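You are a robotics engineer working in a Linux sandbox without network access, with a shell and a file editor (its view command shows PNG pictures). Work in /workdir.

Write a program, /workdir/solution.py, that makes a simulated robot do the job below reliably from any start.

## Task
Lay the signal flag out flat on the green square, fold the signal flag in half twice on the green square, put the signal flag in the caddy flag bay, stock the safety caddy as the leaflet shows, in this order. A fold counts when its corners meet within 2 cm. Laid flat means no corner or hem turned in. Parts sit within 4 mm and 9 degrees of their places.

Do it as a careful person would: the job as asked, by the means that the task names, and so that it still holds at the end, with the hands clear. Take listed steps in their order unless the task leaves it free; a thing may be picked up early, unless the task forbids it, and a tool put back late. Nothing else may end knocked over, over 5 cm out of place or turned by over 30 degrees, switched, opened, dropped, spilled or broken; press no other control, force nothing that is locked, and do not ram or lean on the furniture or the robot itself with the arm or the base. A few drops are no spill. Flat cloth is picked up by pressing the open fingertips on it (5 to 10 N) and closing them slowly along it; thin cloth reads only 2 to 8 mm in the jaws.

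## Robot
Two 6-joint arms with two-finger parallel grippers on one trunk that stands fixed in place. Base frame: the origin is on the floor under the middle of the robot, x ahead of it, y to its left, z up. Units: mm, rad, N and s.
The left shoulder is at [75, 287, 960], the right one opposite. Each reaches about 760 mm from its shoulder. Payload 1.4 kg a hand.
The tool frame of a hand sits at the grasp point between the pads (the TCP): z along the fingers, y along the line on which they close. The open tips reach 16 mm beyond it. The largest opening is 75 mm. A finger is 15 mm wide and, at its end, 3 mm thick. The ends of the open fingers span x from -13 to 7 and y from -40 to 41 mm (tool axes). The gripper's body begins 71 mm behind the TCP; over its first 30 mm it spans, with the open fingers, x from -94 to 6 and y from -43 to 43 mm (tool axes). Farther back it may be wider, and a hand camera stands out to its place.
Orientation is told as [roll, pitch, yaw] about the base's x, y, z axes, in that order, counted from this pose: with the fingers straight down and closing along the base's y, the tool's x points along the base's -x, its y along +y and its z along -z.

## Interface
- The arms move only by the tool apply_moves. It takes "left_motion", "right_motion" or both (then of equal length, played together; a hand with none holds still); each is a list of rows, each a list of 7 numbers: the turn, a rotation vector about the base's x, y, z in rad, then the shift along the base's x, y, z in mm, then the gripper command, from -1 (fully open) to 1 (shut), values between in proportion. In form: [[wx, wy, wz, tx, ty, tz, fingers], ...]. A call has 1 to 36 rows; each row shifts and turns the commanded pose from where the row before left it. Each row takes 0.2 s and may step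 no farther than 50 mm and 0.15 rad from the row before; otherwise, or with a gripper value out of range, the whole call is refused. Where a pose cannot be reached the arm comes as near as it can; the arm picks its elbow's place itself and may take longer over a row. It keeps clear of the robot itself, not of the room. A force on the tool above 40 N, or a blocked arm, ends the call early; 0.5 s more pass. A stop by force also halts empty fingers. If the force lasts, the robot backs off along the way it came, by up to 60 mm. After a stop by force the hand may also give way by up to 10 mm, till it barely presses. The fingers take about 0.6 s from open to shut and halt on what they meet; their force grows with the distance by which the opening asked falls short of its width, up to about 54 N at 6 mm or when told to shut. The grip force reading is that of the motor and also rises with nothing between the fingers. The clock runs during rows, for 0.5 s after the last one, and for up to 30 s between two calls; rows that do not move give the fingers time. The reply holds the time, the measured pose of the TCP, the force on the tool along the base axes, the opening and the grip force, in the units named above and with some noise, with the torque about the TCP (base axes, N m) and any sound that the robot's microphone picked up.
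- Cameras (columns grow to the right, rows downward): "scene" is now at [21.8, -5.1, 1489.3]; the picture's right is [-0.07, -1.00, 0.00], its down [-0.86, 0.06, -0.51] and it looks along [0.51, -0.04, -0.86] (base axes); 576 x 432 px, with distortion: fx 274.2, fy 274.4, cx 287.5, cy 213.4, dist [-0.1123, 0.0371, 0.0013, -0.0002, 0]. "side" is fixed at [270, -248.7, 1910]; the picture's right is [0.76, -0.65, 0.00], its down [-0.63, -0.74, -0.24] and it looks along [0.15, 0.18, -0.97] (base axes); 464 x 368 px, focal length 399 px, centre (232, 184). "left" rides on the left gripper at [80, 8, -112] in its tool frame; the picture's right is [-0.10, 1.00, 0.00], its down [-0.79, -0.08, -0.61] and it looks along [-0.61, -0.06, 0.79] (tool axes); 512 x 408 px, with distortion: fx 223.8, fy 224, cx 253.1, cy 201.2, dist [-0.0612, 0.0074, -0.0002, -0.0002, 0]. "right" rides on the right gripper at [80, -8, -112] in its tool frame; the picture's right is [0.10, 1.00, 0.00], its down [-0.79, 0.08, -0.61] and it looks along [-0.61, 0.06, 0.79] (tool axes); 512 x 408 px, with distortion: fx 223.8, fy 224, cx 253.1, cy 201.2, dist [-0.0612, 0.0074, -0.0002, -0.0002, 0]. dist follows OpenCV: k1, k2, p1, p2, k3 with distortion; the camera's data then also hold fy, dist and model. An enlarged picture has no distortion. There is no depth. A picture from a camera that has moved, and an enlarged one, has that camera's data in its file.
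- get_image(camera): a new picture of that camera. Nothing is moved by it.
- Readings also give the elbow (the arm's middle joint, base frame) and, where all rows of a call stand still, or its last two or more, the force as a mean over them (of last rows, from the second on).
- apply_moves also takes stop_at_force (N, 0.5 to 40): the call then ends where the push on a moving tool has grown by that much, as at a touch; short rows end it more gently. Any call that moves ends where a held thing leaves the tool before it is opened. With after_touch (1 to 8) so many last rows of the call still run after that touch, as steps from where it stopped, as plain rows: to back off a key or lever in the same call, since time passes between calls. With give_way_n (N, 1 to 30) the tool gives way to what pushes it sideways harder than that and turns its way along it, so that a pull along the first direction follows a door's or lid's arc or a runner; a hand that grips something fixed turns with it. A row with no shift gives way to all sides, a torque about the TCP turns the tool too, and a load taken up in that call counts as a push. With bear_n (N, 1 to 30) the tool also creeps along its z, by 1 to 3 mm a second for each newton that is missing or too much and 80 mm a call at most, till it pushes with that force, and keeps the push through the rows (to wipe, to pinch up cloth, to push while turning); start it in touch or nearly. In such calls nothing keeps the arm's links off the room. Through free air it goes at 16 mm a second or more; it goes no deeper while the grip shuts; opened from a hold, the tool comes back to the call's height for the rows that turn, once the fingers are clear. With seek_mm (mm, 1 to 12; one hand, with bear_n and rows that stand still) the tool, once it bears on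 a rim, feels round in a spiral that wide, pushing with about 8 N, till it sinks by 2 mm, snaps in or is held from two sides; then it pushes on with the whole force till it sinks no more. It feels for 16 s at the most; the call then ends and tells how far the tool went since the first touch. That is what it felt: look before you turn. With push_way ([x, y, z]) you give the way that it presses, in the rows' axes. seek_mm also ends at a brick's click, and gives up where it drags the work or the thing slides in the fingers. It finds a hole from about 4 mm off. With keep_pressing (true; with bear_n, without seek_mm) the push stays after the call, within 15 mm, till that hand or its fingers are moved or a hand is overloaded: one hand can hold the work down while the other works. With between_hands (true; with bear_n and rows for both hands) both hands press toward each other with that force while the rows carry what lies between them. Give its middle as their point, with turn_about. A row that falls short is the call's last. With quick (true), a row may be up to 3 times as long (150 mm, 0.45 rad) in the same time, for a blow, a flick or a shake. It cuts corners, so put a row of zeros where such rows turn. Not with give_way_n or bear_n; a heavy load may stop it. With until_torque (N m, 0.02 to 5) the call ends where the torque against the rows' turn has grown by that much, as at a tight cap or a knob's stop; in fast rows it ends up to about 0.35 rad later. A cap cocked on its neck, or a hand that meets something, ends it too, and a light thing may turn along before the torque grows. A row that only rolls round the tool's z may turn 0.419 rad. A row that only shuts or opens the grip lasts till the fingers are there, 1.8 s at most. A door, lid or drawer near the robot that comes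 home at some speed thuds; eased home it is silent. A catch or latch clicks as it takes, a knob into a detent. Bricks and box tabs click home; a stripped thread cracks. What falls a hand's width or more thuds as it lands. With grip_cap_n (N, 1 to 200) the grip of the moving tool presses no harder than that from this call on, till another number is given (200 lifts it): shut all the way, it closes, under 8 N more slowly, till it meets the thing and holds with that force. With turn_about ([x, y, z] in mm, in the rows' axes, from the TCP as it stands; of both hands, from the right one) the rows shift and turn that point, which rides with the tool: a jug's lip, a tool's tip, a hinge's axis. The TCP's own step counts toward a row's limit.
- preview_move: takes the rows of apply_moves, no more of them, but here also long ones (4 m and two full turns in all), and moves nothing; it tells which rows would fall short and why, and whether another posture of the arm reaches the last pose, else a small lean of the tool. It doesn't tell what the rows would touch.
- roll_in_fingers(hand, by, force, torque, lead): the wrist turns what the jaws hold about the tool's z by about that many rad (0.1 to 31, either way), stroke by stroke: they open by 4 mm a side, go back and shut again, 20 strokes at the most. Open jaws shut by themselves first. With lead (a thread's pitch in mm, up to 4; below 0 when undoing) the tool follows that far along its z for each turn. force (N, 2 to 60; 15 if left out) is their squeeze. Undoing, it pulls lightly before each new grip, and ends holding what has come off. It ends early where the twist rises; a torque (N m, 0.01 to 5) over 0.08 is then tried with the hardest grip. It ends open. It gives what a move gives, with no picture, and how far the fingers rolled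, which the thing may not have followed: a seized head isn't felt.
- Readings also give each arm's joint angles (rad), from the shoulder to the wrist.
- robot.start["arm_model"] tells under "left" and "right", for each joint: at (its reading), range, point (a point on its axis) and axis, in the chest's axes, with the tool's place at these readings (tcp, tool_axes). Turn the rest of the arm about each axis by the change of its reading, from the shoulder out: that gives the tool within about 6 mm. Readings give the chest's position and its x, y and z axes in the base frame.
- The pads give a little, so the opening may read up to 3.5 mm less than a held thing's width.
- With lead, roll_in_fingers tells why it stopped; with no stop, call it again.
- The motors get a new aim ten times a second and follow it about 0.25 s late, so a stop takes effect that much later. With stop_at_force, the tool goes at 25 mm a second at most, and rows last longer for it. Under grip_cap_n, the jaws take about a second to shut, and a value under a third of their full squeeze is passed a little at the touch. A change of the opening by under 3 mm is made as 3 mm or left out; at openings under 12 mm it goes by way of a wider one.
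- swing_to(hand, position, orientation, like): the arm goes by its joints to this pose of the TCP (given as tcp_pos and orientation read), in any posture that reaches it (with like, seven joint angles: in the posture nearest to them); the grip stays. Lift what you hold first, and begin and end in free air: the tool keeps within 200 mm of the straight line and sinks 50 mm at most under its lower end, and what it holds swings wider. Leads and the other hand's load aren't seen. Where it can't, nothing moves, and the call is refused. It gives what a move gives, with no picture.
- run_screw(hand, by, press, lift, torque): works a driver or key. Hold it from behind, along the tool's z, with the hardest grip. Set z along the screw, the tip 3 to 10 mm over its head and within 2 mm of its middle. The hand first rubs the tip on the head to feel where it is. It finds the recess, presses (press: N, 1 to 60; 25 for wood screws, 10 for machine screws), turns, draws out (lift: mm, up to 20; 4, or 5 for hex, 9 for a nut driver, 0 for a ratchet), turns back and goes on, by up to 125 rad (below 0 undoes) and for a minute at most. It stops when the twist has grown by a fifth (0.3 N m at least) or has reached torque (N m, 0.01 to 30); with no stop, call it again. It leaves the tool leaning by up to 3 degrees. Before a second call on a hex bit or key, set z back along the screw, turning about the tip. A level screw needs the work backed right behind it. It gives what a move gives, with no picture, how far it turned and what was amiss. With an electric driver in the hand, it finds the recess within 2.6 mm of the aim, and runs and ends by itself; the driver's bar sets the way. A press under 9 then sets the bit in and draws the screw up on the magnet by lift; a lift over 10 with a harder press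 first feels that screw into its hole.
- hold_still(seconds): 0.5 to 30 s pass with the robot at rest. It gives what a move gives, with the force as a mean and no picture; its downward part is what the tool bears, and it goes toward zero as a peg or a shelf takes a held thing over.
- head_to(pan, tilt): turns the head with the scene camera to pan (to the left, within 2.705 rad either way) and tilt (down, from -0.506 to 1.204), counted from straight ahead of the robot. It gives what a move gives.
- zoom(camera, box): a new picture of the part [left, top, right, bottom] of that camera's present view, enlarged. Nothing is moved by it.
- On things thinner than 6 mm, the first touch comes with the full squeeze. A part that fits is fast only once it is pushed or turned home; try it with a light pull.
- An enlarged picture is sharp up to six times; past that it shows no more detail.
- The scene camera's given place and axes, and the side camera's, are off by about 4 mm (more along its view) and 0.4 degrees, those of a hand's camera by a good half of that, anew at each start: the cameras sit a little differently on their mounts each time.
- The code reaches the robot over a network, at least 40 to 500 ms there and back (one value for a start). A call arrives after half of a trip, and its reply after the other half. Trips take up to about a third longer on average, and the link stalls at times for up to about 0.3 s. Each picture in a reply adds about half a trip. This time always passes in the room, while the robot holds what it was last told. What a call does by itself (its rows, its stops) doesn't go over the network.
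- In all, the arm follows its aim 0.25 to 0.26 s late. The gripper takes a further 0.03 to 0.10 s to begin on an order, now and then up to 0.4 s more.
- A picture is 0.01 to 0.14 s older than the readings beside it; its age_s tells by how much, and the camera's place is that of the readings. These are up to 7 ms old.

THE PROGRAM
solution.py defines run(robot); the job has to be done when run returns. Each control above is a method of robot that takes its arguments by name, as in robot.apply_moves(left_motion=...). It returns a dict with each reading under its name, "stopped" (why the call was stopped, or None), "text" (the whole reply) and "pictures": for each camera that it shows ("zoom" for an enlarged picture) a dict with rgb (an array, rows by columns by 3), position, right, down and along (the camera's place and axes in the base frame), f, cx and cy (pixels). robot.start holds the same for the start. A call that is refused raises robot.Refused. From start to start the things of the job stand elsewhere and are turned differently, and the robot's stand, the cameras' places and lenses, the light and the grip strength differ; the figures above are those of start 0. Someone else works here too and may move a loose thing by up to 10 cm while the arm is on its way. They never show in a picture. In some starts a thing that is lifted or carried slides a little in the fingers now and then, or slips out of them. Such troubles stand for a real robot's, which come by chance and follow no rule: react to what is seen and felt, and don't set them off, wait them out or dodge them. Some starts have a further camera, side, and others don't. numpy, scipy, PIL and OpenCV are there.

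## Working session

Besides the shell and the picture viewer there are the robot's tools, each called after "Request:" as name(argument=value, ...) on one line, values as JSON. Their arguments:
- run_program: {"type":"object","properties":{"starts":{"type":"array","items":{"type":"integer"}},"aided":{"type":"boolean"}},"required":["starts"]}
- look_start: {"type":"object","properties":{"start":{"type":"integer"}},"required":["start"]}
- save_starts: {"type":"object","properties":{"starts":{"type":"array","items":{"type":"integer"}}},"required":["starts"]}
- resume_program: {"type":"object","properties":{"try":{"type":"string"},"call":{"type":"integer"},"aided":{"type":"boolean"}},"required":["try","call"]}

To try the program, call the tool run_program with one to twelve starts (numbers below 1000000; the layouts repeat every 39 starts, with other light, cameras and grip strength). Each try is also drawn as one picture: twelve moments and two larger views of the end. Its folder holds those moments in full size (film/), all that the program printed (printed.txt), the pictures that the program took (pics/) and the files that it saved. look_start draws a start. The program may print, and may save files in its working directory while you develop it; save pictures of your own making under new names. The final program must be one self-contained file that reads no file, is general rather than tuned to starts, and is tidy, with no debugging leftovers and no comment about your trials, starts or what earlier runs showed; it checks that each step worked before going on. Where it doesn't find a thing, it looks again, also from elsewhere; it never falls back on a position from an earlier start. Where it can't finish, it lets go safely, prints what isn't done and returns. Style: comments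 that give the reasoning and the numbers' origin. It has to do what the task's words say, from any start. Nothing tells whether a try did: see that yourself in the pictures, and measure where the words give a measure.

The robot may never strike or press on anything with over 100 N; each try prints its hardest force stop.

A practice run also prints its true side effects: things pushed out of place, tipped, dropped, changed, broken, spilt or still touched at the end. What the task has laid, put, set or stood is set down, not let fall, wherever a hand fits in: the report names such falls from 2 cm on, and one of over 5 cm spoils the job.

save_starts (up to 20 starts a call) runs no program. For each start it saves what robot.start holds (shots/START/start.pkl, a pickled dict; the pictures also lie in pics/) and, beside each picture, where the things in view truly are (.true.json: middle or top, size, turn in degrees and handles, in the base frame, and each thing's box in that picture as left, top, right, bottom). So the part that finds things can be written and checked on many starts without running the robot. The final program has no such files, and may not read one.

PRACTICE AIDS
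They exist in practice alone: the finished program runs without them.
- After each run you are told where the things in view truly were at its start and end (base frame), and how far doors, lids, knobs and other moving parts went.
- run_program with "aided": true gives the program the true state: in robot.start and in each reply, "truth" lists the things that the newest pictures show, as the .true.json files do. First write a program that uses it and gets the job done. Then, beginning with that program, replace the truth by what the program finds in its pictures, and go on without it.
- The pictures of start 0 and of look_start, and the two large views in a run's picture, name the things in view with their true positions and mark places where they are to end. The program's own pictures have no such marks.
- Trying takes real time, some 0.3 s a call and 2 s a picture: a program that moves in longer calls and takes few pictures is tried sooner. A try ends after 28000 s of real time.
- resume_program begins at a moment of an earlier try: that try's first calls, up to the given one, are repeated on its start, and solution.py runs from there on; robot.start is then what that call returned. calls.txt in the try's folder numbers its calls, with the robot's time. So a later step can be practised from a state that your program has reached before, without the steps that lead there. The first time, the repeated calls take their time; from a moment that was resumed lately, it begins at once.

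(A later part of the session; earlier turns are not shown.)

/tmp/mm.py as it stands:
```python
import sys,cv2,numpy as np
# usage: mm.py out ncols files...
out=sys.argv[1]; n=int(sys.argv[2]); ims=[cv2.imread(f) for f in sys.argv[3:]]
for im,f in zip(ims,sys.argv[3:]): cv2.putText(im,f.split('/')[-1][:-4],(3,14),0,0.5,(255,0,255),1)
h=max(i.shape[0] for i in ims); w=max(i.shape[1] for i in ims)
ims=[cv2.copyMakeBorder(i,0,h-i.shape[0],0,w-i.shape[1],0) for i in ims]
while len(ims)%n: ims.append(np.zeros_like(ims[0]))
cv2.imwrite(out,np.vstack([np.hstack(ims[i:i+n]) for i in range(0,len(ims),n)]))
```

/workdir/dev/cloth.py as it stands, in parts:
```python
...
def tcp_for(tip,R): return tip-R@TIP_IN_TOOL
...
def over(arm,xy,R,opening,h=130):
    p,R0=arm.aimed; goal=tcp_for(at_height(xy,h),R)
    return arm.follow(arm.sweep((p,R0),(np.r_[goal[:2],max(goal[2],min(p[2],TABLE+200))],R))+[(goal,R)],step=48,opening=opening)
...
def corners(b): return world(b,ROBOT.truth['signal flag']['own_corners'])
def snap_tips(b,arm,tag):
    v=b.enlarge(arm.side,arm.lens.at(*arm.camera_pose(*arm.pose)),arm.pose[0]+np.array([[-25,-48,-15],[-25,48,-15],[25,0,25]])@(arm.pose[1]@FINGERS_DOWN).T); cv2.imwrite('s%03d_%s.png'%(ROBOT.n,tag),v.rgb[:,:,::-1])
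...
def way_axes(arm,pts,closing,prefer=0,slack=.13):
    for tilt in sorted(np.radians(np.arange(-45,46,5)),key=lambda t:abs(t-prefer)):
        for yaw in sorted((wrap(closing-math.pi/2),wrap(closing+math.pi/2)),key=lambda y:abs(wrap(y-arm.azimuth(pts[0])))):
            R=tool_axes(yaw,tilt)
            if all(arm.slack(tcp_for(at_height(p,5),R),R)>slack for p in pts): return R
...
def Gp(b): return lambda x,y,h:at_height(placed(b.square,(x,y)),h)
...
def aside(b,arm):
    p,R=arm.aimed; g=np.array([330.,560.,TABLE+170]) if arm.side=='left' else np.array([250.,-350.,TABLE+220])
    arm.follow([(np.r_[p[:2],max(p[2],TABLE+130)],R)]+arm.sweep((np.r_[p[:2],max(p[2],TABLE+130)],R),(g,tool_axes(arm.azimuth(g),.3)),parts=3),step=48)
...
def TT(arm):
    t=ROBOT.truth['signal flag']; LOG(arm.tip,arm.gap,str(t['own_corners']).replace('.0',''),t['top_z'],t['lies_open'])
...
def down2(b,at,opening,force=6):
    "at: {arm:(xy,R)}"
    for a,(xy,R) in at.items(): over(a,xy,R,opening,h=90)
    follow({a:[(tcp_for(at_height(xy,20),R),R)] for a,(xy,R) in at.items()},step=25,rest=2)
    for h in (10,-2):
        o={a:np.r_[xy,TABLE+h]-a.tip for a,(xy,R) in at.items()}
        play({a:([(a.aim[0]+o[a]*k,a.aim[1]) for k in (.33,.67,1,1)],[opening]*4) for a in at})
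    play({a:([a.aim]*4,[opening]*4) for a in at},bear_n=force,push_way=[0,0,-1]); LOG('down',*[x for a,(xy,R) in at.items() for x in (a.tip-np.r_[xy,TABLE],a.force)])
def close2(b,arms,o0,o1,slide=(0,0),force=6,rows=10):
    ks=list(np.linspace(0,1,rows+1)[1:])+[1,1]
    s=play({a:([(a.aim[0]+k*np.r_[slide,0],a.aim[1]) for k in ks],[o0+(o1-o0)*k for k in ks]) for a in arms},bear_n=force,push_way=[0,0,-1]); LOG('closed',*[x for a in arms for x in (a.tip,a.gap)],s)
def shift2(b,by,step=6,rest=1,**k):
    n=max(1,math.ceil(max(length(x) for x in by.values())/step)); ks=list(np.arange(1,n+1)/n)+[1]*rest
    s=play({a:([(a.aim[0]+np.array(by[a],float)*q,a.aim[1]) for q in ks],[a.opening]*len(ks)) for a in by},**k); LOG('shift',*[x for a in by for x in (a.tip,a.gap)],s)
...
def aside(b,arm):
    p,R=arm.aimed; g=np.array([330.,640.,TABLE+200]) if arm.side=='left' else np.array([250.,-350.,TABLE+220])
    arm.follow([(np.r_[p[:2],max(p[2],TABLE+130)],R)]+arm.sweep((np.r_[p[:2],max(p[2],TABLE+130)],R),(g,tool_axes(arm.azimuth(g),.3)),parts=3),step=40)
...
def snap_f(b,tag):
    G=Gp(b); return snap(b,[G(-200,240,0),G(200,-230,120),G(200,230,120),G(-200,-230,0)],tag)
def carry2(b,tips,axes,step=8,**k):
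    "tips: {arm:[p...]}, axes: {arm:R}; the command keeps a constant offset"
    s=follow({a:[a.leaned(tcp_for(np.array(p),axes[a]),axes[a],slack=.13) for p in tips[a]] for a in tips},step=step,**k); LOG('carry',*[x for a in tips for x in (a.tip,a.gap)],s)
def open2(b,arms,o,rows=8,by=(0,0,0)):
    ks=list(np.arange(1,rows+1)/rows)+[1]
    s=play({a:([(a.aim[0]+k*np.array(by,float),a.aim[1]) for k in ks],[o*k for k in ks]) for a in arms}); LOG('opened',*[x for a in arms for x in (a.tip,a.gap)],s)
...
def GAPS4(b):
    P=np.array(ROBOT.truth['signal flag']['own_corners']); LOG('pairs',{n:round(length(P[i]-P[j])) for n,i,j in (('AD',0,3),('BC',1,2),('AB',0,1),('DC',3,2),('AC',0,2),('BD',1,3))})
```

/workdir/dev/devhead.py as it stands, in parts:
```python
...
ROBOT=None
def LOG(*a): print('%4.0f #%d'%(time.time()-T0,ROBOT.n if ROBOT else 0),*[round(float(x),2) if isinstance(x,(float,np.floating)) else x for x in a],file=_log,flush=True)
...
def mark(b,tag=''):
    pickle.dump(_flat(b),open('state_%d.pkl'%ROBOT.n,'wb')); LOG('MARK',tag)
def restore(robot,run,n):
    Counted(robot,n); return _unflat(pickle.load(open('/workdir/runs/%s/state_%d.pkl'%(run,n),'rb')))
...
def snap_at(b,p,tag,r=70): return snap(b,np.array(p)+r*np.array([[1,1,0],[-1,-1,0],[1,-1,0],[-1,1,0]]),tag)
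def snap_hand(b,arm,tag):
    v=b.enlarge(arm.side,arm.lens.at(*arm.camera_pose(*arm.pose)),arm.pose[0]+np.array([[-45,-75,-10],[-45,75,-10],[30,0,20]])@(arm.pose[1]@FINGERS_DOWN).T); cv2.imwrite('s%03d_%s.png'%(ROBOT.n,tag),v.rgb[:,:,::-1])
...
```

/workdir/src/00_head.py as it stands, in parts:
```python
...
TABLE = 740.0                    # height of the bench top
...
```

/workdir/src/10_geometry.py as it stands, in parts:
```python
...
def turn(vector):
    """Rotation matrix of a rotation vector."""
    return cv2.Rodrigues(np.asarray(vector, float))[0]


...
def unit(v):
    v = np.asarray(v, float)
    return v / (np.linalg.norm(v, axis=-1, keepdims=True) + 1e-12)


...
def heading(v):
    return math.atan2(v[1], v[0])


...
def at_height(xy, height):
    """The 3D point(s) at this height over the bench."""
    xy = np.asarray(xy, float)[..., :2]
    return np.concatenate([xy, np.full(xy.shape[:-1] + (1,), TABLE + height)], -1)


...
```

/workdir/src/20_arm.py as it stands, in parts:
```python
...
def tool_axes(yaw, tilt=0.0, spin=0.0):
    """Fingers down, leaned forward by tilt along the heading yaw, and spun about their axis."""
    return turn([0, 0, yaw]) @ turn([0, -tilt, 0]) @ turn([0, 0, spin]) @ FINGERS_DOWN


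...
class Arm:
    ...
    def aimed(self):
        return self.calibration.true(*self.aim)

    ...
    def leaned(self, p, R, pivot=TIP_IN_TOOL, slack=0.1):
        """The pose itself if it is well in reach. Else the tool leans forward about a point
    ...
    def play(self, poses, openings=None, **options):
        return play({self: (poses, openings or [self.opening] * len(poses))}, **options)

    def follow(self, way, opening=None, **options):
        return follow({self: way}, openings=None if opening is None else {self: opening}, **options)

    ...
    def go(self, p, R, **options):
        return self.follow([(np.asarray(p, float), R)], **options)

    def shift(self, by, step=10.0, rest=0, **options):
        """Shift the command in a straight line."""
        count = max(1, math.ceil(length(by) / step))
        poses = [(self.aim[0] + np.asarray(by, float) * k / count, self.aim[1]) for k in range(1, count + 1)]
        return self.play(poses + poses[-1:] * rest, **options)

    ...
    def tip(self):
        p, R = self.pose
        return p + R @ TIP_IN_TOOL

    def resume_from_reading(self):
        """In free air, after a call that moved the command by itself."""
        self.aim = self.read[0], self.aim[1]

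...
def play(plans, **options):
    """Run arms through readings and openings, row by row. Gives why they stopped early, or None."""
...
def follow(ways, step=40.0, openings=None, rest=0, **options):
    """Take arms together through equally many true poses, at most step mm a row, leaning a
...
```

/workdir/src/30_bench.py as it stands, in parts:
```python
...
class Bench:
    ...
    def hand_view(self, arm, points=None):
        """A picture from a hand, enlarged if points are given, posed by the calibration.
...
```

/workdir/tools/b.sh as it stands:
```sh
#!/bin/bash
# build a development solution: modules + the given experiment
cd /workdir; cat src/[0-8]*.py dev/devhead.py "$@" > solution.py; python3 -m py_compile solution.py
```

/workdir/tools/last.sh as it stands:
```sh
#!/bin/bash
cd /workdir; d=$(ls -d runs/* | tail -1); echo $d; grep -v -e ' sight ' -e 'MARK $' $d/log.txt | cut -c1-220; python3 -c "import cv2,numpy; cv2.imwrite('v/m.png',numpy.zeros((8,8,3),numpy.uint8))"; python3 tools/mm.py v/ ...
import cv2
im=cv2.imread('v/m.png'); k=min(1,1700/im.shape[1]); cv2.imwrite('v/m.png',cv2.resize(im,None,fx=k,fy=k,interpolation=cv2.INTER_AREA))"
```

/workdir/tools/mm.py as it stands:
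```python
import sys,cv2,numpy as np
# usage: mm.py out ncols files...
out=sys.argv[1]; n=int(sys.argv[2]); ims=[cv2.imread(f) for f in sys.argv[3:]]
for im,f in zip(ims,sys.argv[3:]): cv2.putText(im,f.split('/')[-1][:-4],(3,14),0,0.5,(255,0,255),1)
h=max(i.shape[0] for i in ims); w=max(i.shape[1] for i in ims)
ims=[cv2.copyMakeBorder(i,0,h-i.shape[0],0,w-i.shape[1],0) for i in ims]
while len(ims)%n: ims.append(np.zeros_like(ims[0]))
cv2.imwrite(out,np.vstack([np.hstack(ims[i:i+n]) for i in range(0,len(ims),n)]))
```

View /workdir/v/m.png

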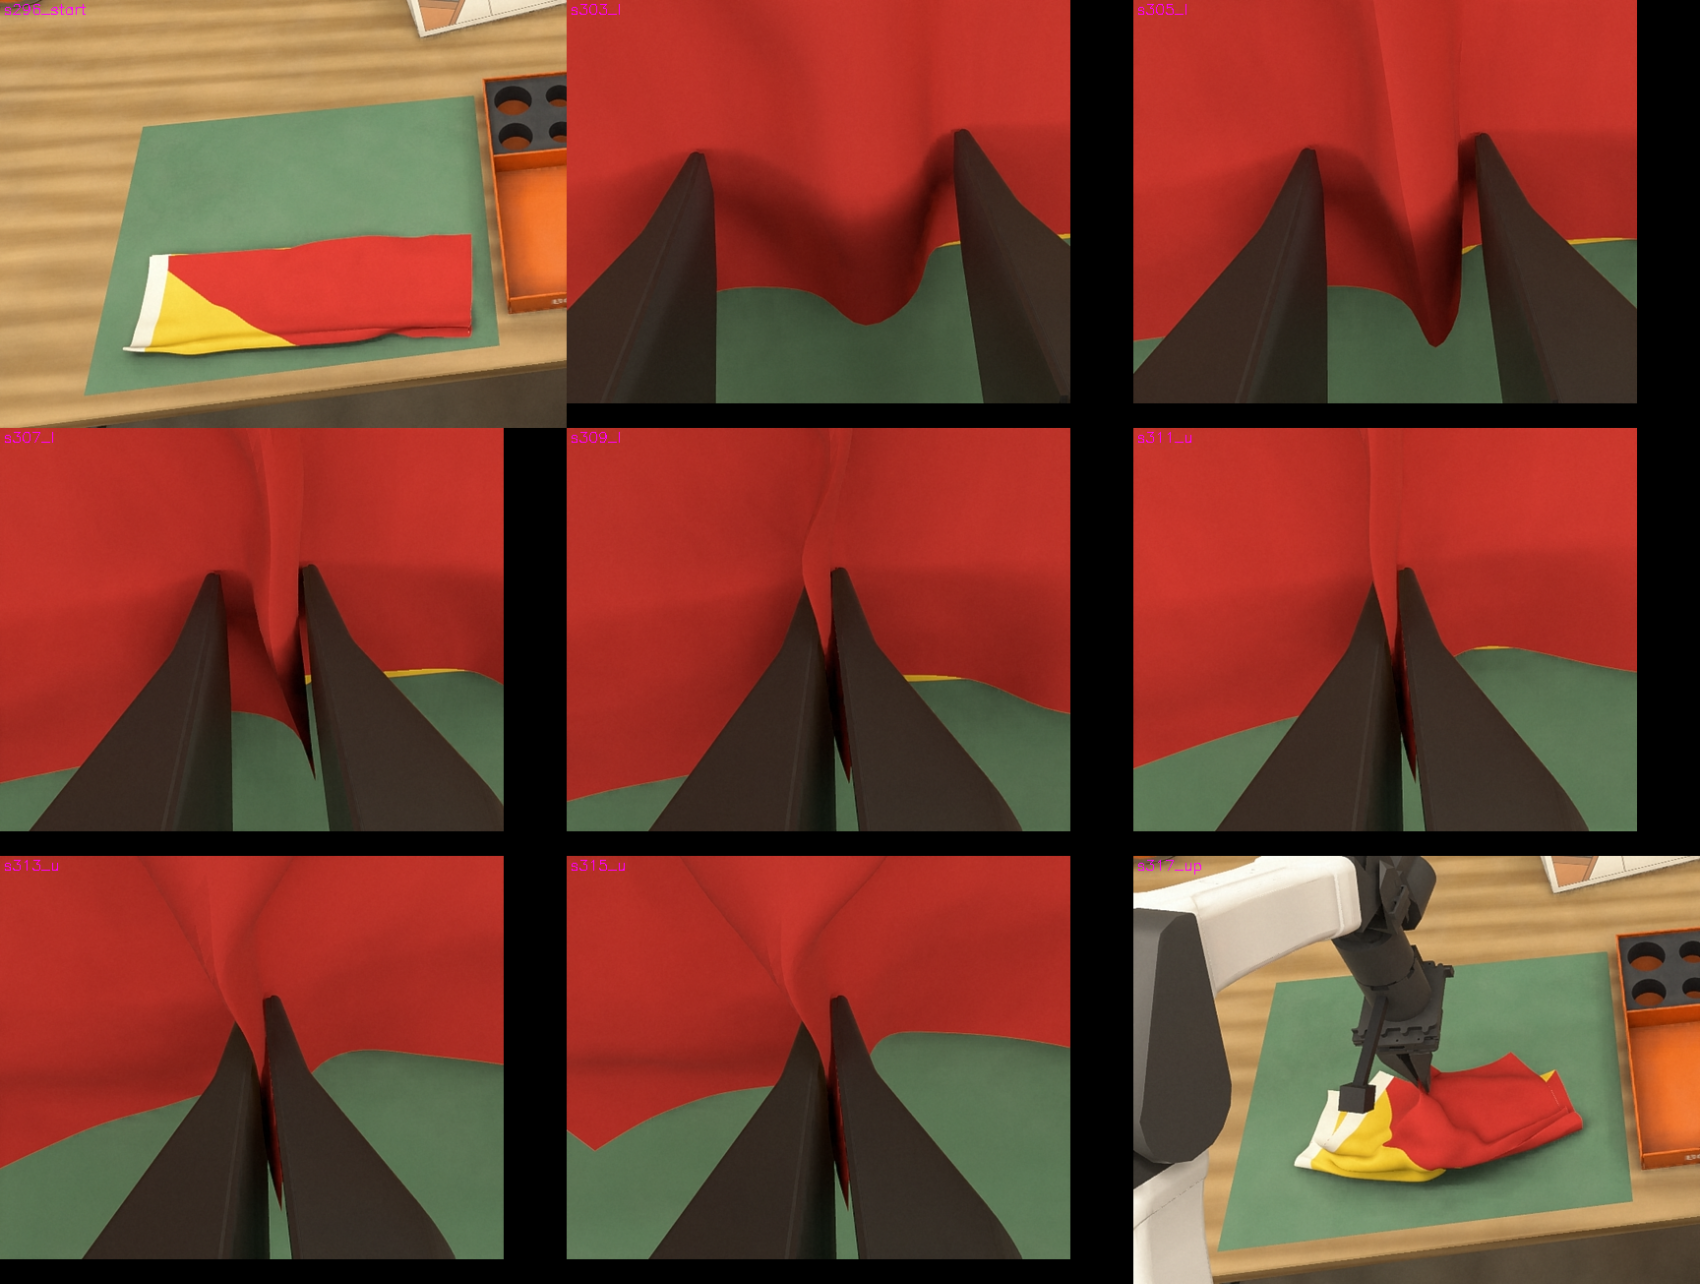

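```bash
cd /workdir; cat > dev/e69.py <<'E'
def run(robot):
    b=restore(robot,'080_start0',317); L,R=b.left,b.right; G=Gp(b)
    p=np.array([440,205,TABLE+20.])
    Rr=tool_axes(math.radians(100),math.radians(25)); over(R,np.array([500,20.]),Rr,75,h=150); R.go(tcp_for(np.array([500,40,TABLE+70.]),Rr),Rr,step=20,rest=2)
    v,_=b.hand_view(R,[p+[80,0,70],p-[80,0,20]]); cv2.imwrite('s%03d_r.png'%ROBOT.n,v.rgb[:,:,::-1]); aside(b,R)
    L.shift([-150,0,0],step=6); snap_at(b,p,'peeled',r=110); snap_hand(b,L,'l')
    v,_=b.hand_view(L); cv2.imwrite('s%03d_l.png'%ROBOT.n,v.rgb[:,:,::-1])
E
tools/b.sh dev/cloth.py dev/e69.py
```

```text
(no output)
```

Request:
resume_program(try="080_start0", call=317, aided=true)

```text
start 0: the program ran to its end; ended at 672 s after 8 calls; force stops 0; side effects: signal flag is still touched; picture: runs/081_start0/film.png
truly, at the start (base frame, mm): signal flag middle [485.0, 176.0, 743.0], its own corners [[326.0, 320.0, 740.0], [334.0, 25.0, 740.0], [550.0, 239.0, 741.0], [629.0, 351.0, 740.0]], 74% lying open; green square top [485.0, 215.0, 740.0], turned -90.0 degrees; caddy flag bay top [437.0, -135.0, 744.0], turned -90.0 degrees; signal horn middle [485.0, -342.0, 804.0], turned 43.0 degrees; flashlight middle [572.0, -547.0, 797.0], turned 57.0 degrees; spare plug tube middle [487.0, -420.0, 790.0], turned -137.0 degrees; shear pin tube middle [365.0, -455.0, 775.0], turned -53.0 degrees; large bung middle [425.0, -474.0, 782.0], turned 18.0 degrees; medium bung middle [553.0, -440.0, 776.0], turned -125.0 degrees; small bung middle [420.0, -359.0, 770.0], turned -109.0 degrees; patch tub middle [360.0, -324.0, 778.0], turned -177.0 degrees; safety caddy middle [500.0, -135.0, 760.0], turned -90.0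 degrees
truly, at the end (base frame, mm): signal flag middle [329.0, 202.0, 769.0], its own corners [[441.0, 332.0, 754.0], [403.0, 49.0, 743.0], [373.0, 231.0, 741.0], [373.0, 195.0, 741.0]], 31% lying open; green square top [485.0, 215.0, 740.0], turned -90.0 degrees; caddy flag bay top [437.0, -135.0, 744.0], turned -90.0 degrees; signal horn middle [485.0, -342.0, 804.0], turned 43.0 degrees; flashlight middle [572.0, -547.0, 797.0], turned 57.0 degrees; spare plug tube middle [487.0, -420.0, 790.0], turned -137.0 degrees; shear pin tube middle [365.0, -455.0, 775.0], turned -53.0 degrees; large bung middle [425.0, -474.0, 782.0], turned 18.0 degrees; medium bung middle [553.0, -440.0, 776.0], turned -125.0 degrees; small bung middle [420.0, -359.0, 770.0], turned -109.0 degrees; patch tub middle [360.0, -324.0, 778.0], turned -177.0 degrees; safety caddy middle [500.0, -135.0, 760.0], turned -90.0 degrees
```

```bash
cd /workdir; tools/last.sh 2
```

```text
runs/081_start0
 184 #323 snap peeled [[442,333,754],[409,51,743],[374,231,741],[376,196,742]] 860.0 0.31
```

View /workdir/v/m.png

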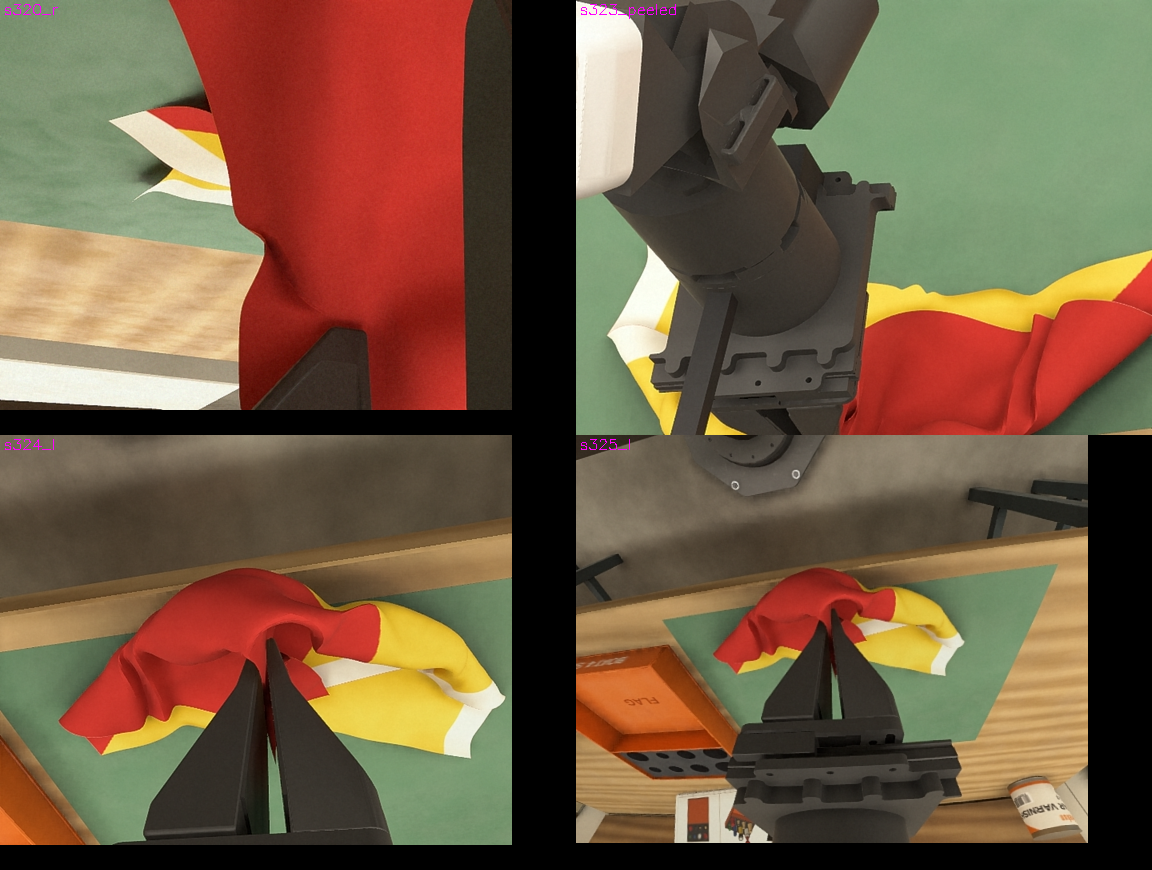

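```bash
cd /workdir; cat >> dev/cloth.py <<'E'
def edge_pinch(b,arm,e,out,inside,o=44,force=6,R=None,pics=True,tilt=0):
    "e: point of the edge, out: outward normal; the inner finger stays"
    xy=e-out*inside+out*(o/2+1.5); R=way_axes(arm,[xy],heading(out)) if R is None else R
    R=turn(math.radians(tilt)*np.array([-out[1],out[0],0]))@R
    down2(b,{arm:(xy,R)},o,force)
    if pics: snap_tips(b,arm,'d')
    close2(b,(arm,),o,16,slide=-out*(o-16)/2,rows=7,force=force)
    if pics: snap_tips(b,arm,'c')
    arm.play([(arm.aim[0]-np.r_[out*7,0],arm.aim[1])],[0]); LOG('gap',arm.gap)
    if pics: snap_tips(b,arm,'s')
    TT(arm); shift2(b,{arm:np.r_[-out*10,45]},step=5); arm.resume_from_reading(); snap_tips(b,arm,'u'); TT(arm)
    return R
E
cat > dev/e70.py <<'E'
def run(robot):
    b=restore(robot,'078_start0',295); L,R=b.left,b.right; G=Gp(b); snap_f(b,'start')
    A,B,C,D=corners(b); v=unit(B+C-A-D); u=np.array([-v[1],v[0]])
    for e,out,ins in (((B+C)/2-55*u,v,22),((A+D)/2-55*u,-v,22)):
        edge_pinch(b,L,e,out,ins); mark(b)
        if out is v:
            shift2(b,{L:np.r_[out*10,-38]},step=5); open2(b,(L,),40); shift2(b,{L:[0,0,70]},step=10); snap_f(b,'back')
E
tools/b.sh dev/cloth.py dev/e70.py
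```

```text
(no output)
```

Request:
resume_program(try="078_start0", call=295, aided=true)

```text
start 0: the program ran to its end; ended at 665 s after 29 calls; force stops 0; side effects: none; picture: runs/082_start0/film.png
truly, at the start (base frame, mm): signal flag middle [485.0, 176.0, 743.0], its own corners [[326.0, 320.0, 740.0], [334.0, 25.0, 740.0], [550.0, 239.0, 741.0], [629.0, 351.0, 740.0]], 74% lying open; green square top [485.0, 215.0, 740.0], turned -90.0 degrees; caddy flag bay top [437.0, -135.0, 744.0], turned -90.0 degrees; signal horn middle [485.0, -342.0, 804.0], turned 43.0 degrees; flashlight middle [572.0, -547.0, 797.0], turned 57.0 degrees; spare plug tube middle [487.0, -420.0, 790.0], turned -137.0 degrees; shear pin tube middle [365.0, -455.0, 775.0], turned -53.0 degrees; large bung middle [425.0, -474.0, 782.0], turned 18.0 degrees; medium bung middle [553.0, -440.0, 776.0], turned -125.0 degrees; small bung middle [420.0, -359.0, 770.0], turned -109.0 degrees; patch tub middle [360.0, -324.0, 778.0], turned -177.0 degrees; safety caddy middle [500.0, -135.0, 760.0], turned -90.0 degrees
truly, at the end (base frame, mm): signal flag middle [385.0, 205.0, 743.0], its own corners [[459.0, 386.0, 752.0], [436.0, 18.0, 740.0], [440.0, 22.0, 755.0], [452.0, 390.0, 749.0]], 43% lying open; green square top [485.0, 215.0, 740.0], turned -90.0 degrees; caddy flag bay top [437.0, -135.0, 744.0], turned -90.0 degrees; signal horn middle [485.0, -342.0, 804.0], turned 43.0 degrees; flashlight middle [572.0, -547.0, 797.0], turned 57.0 degrees; spare plug tube middle [487.0, -420.0, 790.0], turned -137.0 degrees; shear pin tube middle [365.0, -455.0, 775.0], turned -53.0 degrees; large bung middle [425.0, -474.0, 782.0], turned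 18.0 degrees; medium bung middle [553.0, -440.0, 776.0], turned -125.0 degrees; small bung middle [420.0, -359.0, 770.0], turned -109.0 degrees; patch tub middle [360.0, -324.0, 778.0], turned -177.0 degrees; safety caddy middle [500.0, -135.0, 760.0], turned -90.0 degrees
```

```bash
cd /workdir; tools/last.sh 5
```

```text
runs/082_start0
   1 #296 snap start [[461,386,750],[438,18,740],[449,15,740],[460,389,749]] 762.0 0.44
  15 #301 down [-1.85  2.64 -2.6 ] [-1.11  1.77  6.13]
  30 #303 closed [382.62  31.18 738.01] 16.2 None
  37 #305 gap 1.4
  39 #306 [382.77  34.32 737.96] 1.4 [[461, 379, 750], [435, 11, 740], [439, 20, 768], [460, 380, 749]] 768.0 0.42
  55 #307 shift [384.63  49.25 777.48] 1.4 None
  57 #308 [384.63  49.25 777.48] 1.4 [[460, 379, 750], [437, 13, 740], [447, 44, 784], [459, 381, 749]] 787.0 0.42
  72 #309 shift [384.86  41.98 743.1 ] 1.4 None
  86 #310 opened [385.99  40.28 742.01] 39.8 None
  93 #311 shift [385.56  41.25 807.86] 39.8 None
  94 #312 snap back [[460,380,750],[436,12,740],[438,15,755],[456,382,747]] 758.0 0.43
 109 #317 down [-0.41  0.07 -4.47] [0.43 0.35 6.59]
 123 #319 closed [397.21 382.32 735.71] 15.4 None
 132 #321 gap 0.0
 134 #322 [396.16 376.18 735.89] 0.0 [[458, 386, 752], [436, 18, 740], [440, 22, 755], [451, 390, 750]] 758.0 0.43
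 144 #323 shift [396.49 362.97 774.81] 0.0 None
 145 #324 [396.49 362.97 774.81] 0.0 [[459, 386, 752], [436, 18, 740], [440, 22, 755], [452, 390, 749]] 757.0 0.43
```

View /workdir/v/m.png

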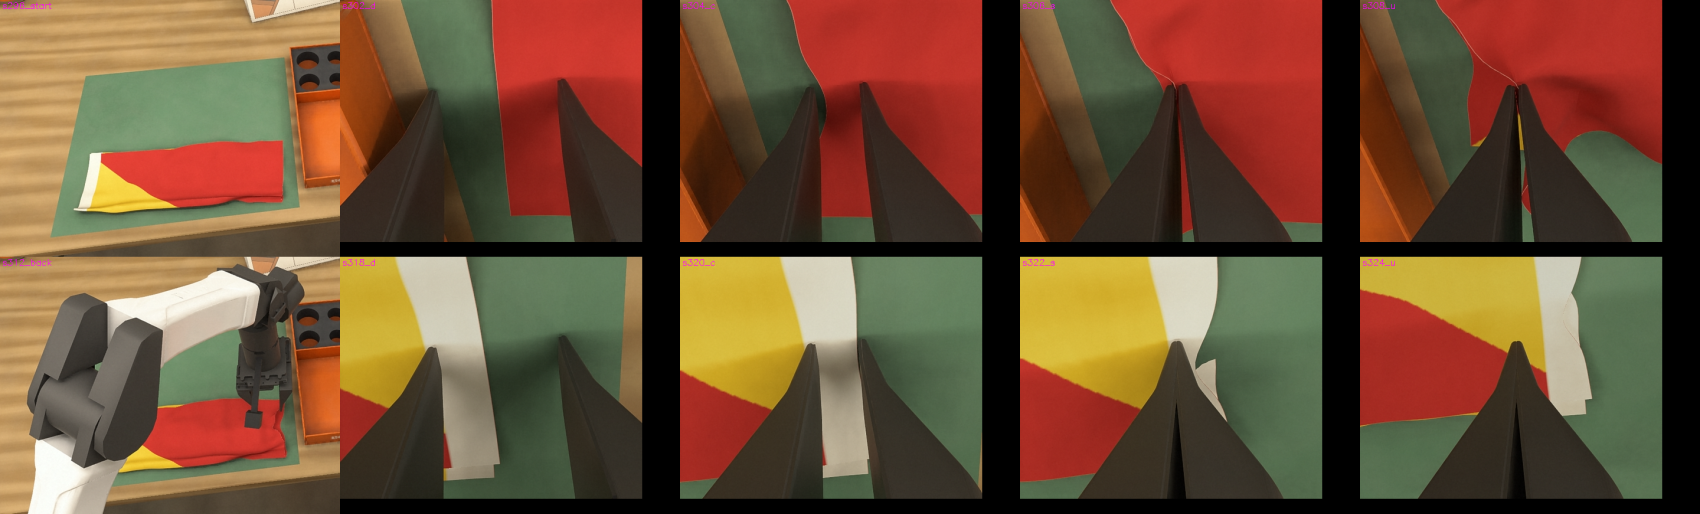

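```bash
cd /workdir; cat > dev/e71.py <<'E'
def run(robot):
    b=restore(robot,'078_start0',288); L,R=b.left,b.right; G=Gp(b); snap_f(b,'start')
    s0=L.tip[:2]; e=R.tip[:2]; R0=L.aimed[1]
    open2(b,(R,),40); shift2(b,{R:[0,0,70]},step=10); aside(b,R)
    P=lambda k,h:at_height(s0+(e-s0)*k,h)
    for j,pts in enumerate(([(.05,30),(.15,60)],[(.3,95)],[(.45,115)],[(.6,110)],[(.8,65)],[(1,16)])):
        carry2(b,{L:[P(k,h) for k,h in pts]},{L:R0},step=7); snap_f(b,'c%d'%j); mark(b)
    open2(b,(L,),40); shift2(b,{L:[0,0,70]},step=10)
    aside(b,L); snap_f(b,'end'); GAPS4(b); mark(b,'e')
E
tools/b.sh dev/cloth.py dev/e71.py
```

```text
(no output)
```

Request:
resume_program(try="078_start0", call=288, aided=true)

```text
start 0: the program ran to its end; ended at 641 s after 20 calls; force stops 0; side effects: none; picture: runs/083_start0/film.png
truly, at the start (base frame, mm): signal flag middle [485.0, 176.0, 743.0], its own corners [[326.0, 320.0, 740.0], [334.0, 25.0, 740.0], [550.0, 239.0, 741.0], [629.0, 351.0, 740.0]], 74% lying open; green square top [485.0, 215.0, 740.0], turned -90.0 degrees; caddy flag bay top [437.0, -135.0, 744.0], turned -90.0 degrees; signal horn middle [485.0, -342.0, 804.0], turned 43.0 degrees; flashlight middle [572.0, -547.0, 797.0], turned 57.0 degrees; spare plug tube middle [487.0, -420.0, 790.0], turned -137.0 degrees; shear pin tube middle [365.0, -455.0, 775.0], turned -53.0 degrees; large bung middle [425.0, -474.0, 782.0], turned 18.0 degrees; medium bung middle [553.0, -440.0, 776.0], turned -125.0 degrees; small bung middle [420.0, -359.0, 770.0], turned -109.0 degrees; patch tub middle [360.0, -324.0, 778.0], turned -177.0 degrees; safety caddy middle [500.0, -135.0, 760.0], turned -90.0 degrees
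truly, at the end (base frame, mm): signal flag middle [368.0, 88.0, 751.0], its own corners [[432.0, 56.0, 765.0], [462.0, 33.0, 740.0], [469.0, 30.0, 740.0], [423.0, 81.0, 747.0]], 22% lying open; green square top [485.0, 215.0, 740.0], turned -90.0 degrees; caddy flag bay top [437.0, -135.0, 744.0], turned -90.0 degrees; signal horn middle [485.0, -342.0, 804.0], turned 43.0 degrees; flashlight middle [572.0, -547.0, 797.0], turned 57.0 degrees; spare plug tube middle [487.0, -420.0, 790.0], turned -137.0 degrees; shear pin tube middle [365.0, -455.0, 775.0], turned -53.0 degrees; large bung middle [425.0, -474.0, 782.0], turned 18.0 degrees; medium bung middle [553.0, -440.0, 776.0], turned -125.0 degrees; small bung middle [420.0, -359.0, 770.0], turned -109.0 degrees; patch tub middle [360.0, -324.0, 778.0], turned -177.0 degrees; safety caddy middle [500.0, -135.0, 760.0], turned -90.0 degrees
```

```bash
cd /workdir; tools/last.sh 4
```

```text
runs/083_start0
 116 #289 snap start [[461,386,749],[438,18,740],[448,15,740],[460,389,749]] 769.0 0.41
 128 #290 opened [327.79  42.87 747.84] 39.7 None
 137 #291 shift [328.61  43.78 815.5 ] 39.7 None
 164 #293 carry [341.51 323.35 801.2 ] 1.8 None
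 166 #294 snap c0 [[433,381,771],[445,19,740],[456,17,740],[434,376,786]] 819.0 0.4
 176 #295 carry [338.15 272.49 835.72] 1.8 None
 178 #296 snap c1 [[408,335,796],[448,21,740],[459,20,740],[447,292,792]] 853.0 0.35
 186 #297 carry [337.58 221.51 857.38] 1.8 None
 187 #298 snap c2 [[417,276,839],[455,27,740],[466,27,740],[440,236,799]] 873.0 0.3
 197 #299 carry [334.81 173.17 853.53] 1.8 None
 198 #300 snap c3 [[424,203,841],[459,32,740],[469,33,740],[428,181,784]] 869.0 0.27
 212 #301 carry [328.82 106.81 809.08] 1.8 None
 214 #302 snap c4 [[425,119,791],[460,33,740],[470,34,740],[421,102,756]] 825.0 0.24
 229 #303 carry [328.22  42.31 759.22] 1.8 None
 231 #304 snap c5 [[421,61,775],[461,33,740],[469,31,740],[423,83,749]] 785.0 0.22
 243 #305 opened [328.71  40.52 759.45] 40.2 None
 251 #306 shift [328.41  39.72 825.04] 40.2 None
 255 #308 snap end [[432,56,765],[462,33,740],[469,30,740],[423,81,747]] 787.0 0.22
 255 #308 pairs {'AD': 32, 'BC': 8, 'AB': 45, 'DC': 69, 'AC': 52, 'BD': 62}
 255 #308 MARK e
```

View /workdir/v/m.png

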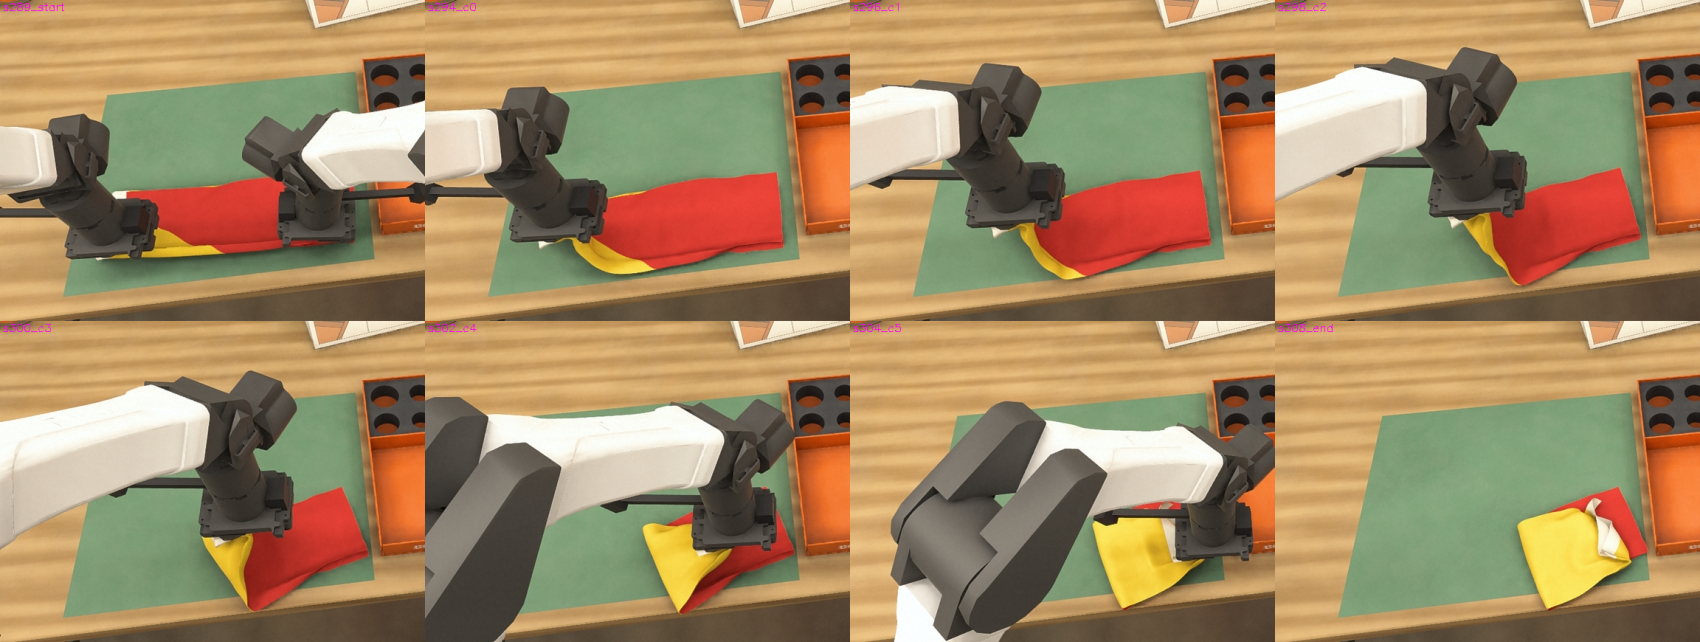

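```bash
cd /workdir; python3 -c "
import cv2,glob
a=cv2.imread(glob.glob('runs/083_start0/s308*')[0]); b=cv2.imread(glob.glob('runs/076_start0/s288*')[0]);c=cv2.imread(glob.glob('runs/078_start0/s295*')[0])
import numpy as np
f=lambda im:cv2.resize(im,None,fx=2.6,fy=2.6,interpolation=cv2.INTER_CUBIC)
cv2.imwrite('v/m.png',np.vstack([np.hstack([f(a[200:420,300:540]),f(b[100:320,150:390])]),np.hstack([f(c[200:420,100:340]),f(c[200:420,280:520])])]))"
```

```text
(no output)
```

View /workdir/v/m.png

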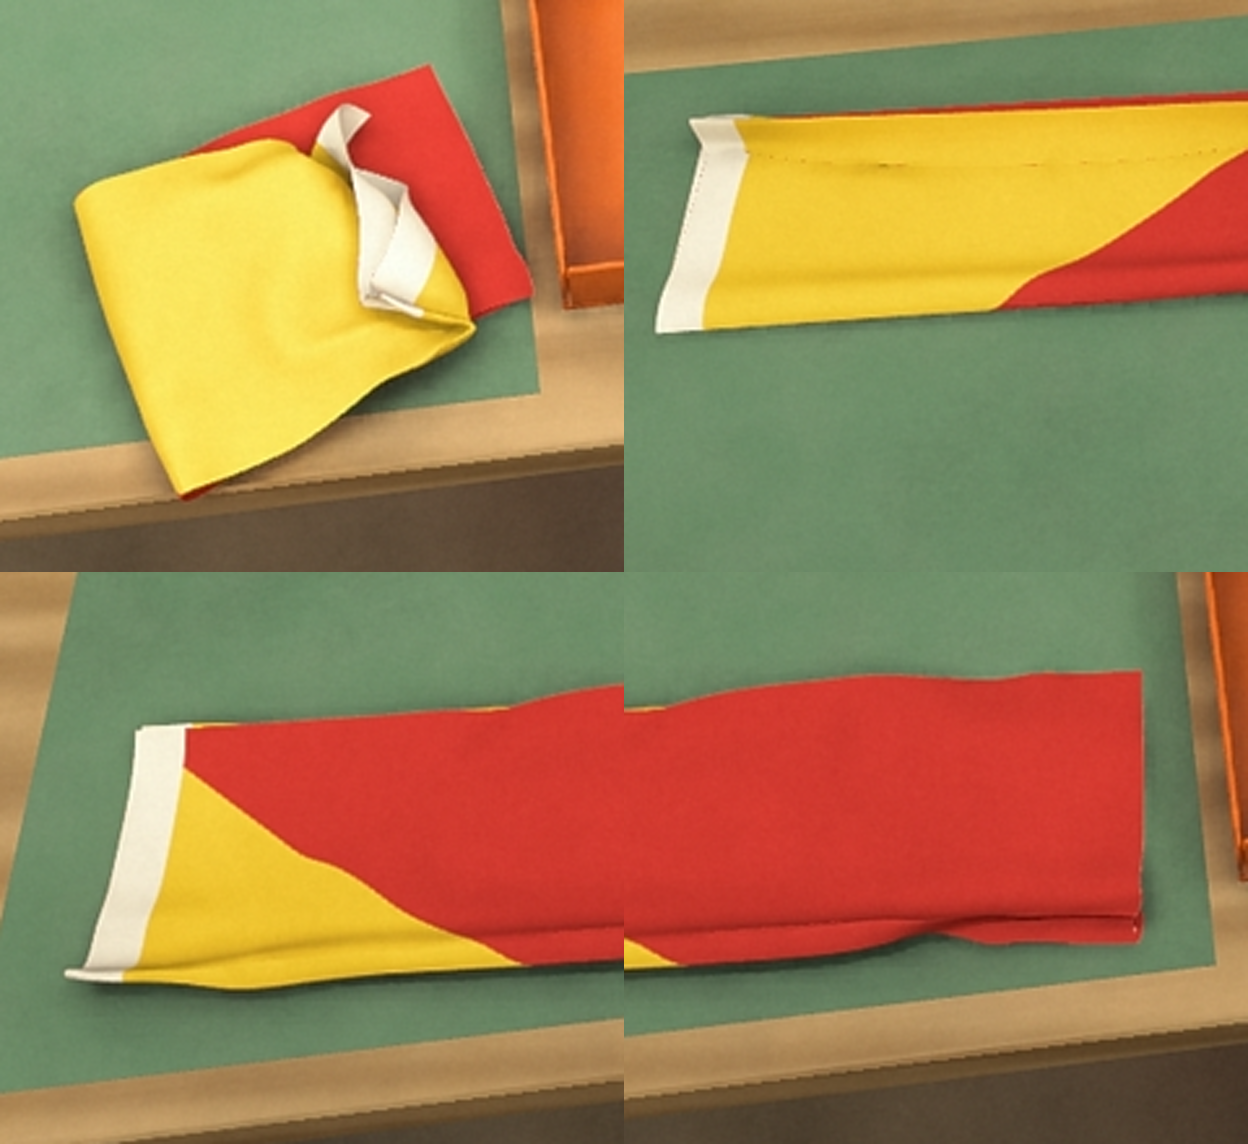

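```bash
cd /workdir; cat > dev/e72.py <<'E'
def run(robot):
    b=restore(robot,'078_start0',288); L,R=b.left,b.right; G=Gp(b); snap_f(b,'start')
    s0=L.tip[:2]; e=R.tip[:2]; R0=L.aimed[1]
    open2(b,(R,),40); shift2(b,{R:[0,0,70]},step=10); aside(b,R)
    P=lambda k,h,x:at_height(s0+(e-s0)*k+[x,0],h)
    for j,pts in enumerate(([(.05,35,5,5),(.15,75,25,25)],[(.3,120,50,55)],[(.45,145,60,85)],[(.6,135,55,115)],[(.8,80,30,145)],[(1,20,0,160)])):
        s=L.follow([L.leaned(tcp_for(P(k,h,x),Q),Q,slack=.05) for k,h,x,a in pts for Q in [turn([0,0,math.radians(a)])@R0]],step=7); LOG(L.tip,s); snap_f(b,'c%d'%j); mark(b)
    snap_hand(b,L,'l')
    open2(b,(L,),40); shift2(b,{L:[0,0,70]},step=10)
    aside(b,L); snap_f(b,'end'); snap_at(b,[390,120,TABLE],'end',r=110); GAPS4(b); mark(b,'e')
E
tools/b.sh dev/cloth.py dev/e72.py
```

```text
(no output)
```

Request:
resume_program(try="078_start0", call=288, aided=true)

```text
start 0: the program ran to its end; ended at 642 s after 22 calls; force stops 0; side effects: none; picture: runs/084_start0/film.png
truly, at the start (base frame, mm): signal flag middle [485.0, 176.0, 743.0], its own corners [[326.0, 320.0, 740.0], [334.0, 25.0, 740.0], [550.0, 239.0, 741.0], [629.0, 351.0, 740.0]], 74% lying open; green square top [485.0, 215.0, 740.0], turned -90.0 degrees; caddy flag bay top [437.0, -135.0, 744.0], turned -90.0 degrees; signal horn middle [485.0, -342.0, 804.0], turned 43.0 degrees; flashlight middle [572.0, -547.0, 797.0], turned 57.0 degrees; spare plug tube middle [487.0, -420.0, 790.0], turned -137.0 degrees; shear pin tube middle [365.0, -455.0, 775.0], turned -53.0 degrees; large bung middle [425.0, -474.0, 782.0], turned 18.0 degrees; medium bung middle [553.0, -440.0, 776.0], turned -125.0 degrees; small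 bung middle [420.0, -359.0, 770.0], turned -109.0 degrees; patch tub middle [360.0, -324.0, 778.0], turned -177.0 degrees; safety caddy middle [500.0, -135.0, 760.0], turned -90.0 degrees
truly, at the end (base frame, mm): signal flag middle [371.0, 101.0, 751.0], its own corners [[292.0, 126.0, 773.0], [441.0, 19.0, 740.0], [445.0, 8.0, 740.0], [307.0, 126.0, 771.0]], 22% lying open; green square top [485.0, 215.0, 740.0], turned -90.0 degrees; caddy flag bay top [437.0, -135.0, 744.0], turned -90.0 degrees; signal horn middle [485.0, -342.0, 804.0], turned 43.0 degrees; flashlight middle [572.0, -547.0, 797.0], turned 57.0 degrees; spare plug tube middle [487.0, -420.0, 790.0], turned -137.0 degrees; shear pin tube middle [365.0, -455.0, 775.0], turned -53.0 degrees; large bung middle [425.0, -474.0, 782.0], turned 18.0 degrees; medium bung middle [553.0, -440.0, 776.0], turned -125.0 degrees; small bung middle [420.0, -359.0, 770.0], turned -109.0 degrees; patch tub middle [360.0, -324.0, 778.0], turned -177.0 degrees; safety caddy middle [500.0, -135.0, 760.0], turned -90.0 degrees
```

```bash
cd /workdir; tools/last.sh 4
```

```text
runs/084_start0
   4 #289 snap start [[461,386,749],[438,18,740],[448,15,740],[460,389,749]] 769.0 0.41
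  15 #290 opened [327.79  42.87 747.84] 39.7 None
  23 #291 shift [328.82  44.31 816.18] 39.7 None
  52 #293 [367.7  323.35 817.73] None
  54 #294 snap c0 [[464,376,783],[438,19,740],[449,15,740],[461,378,783]] 835.0 0.38
  66 #295 [390.44 273.91 862.94] None
  67 #296 snap c1 [[458,351,833],[438,18,740],[449,14,740],[458,353,835]] 879.0 0.33
  77 #297 [397.34 224.05 887.89] None
  79 #298 snap c2 [[369,256,789],[438,18,740],[449,14,740],[393,273,791]] 903.0 0.28
  87 #299 [386.43 175.94 877.84] None
  89 #300 snap c3 [[353,214,780],[438,18,740],[449,14,740],[361,219,784]] 893.0 0.26
 105 #301 [358.24 109.01 823.09] None
 106 #302 snap c4 [[323,187,776],[439,18,740],[448,14,740],[331,180,773]] 838.0 0.23
 122 #303 [326.59  43.33 763.59] None
 124 #304 snap c5 [[288,124,772],[440,18,740],[446,8,740],[297,125,770]] 780.0 0.22
 136 #306 opened [326.54  40.94 763.03] 40.2 None
 141 #307 shift [327.7   40.99 829.41] 40.2 None
 143 #309 snap end [[292,126,773],[441,19,740],[445,8,740],[307,126,771]] 782.0 0.22
 144 #310 snap end [[292,126,773],[441,19,740],[445,8,740],[307,126,771]] 782.0 0.22
 144 #310 pairs {'AD': 15, 'BC': 12, 'AB': 186, 'DC': 184, 'AC': 196, 'BD': 174}
 144 #310 MARK e
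```

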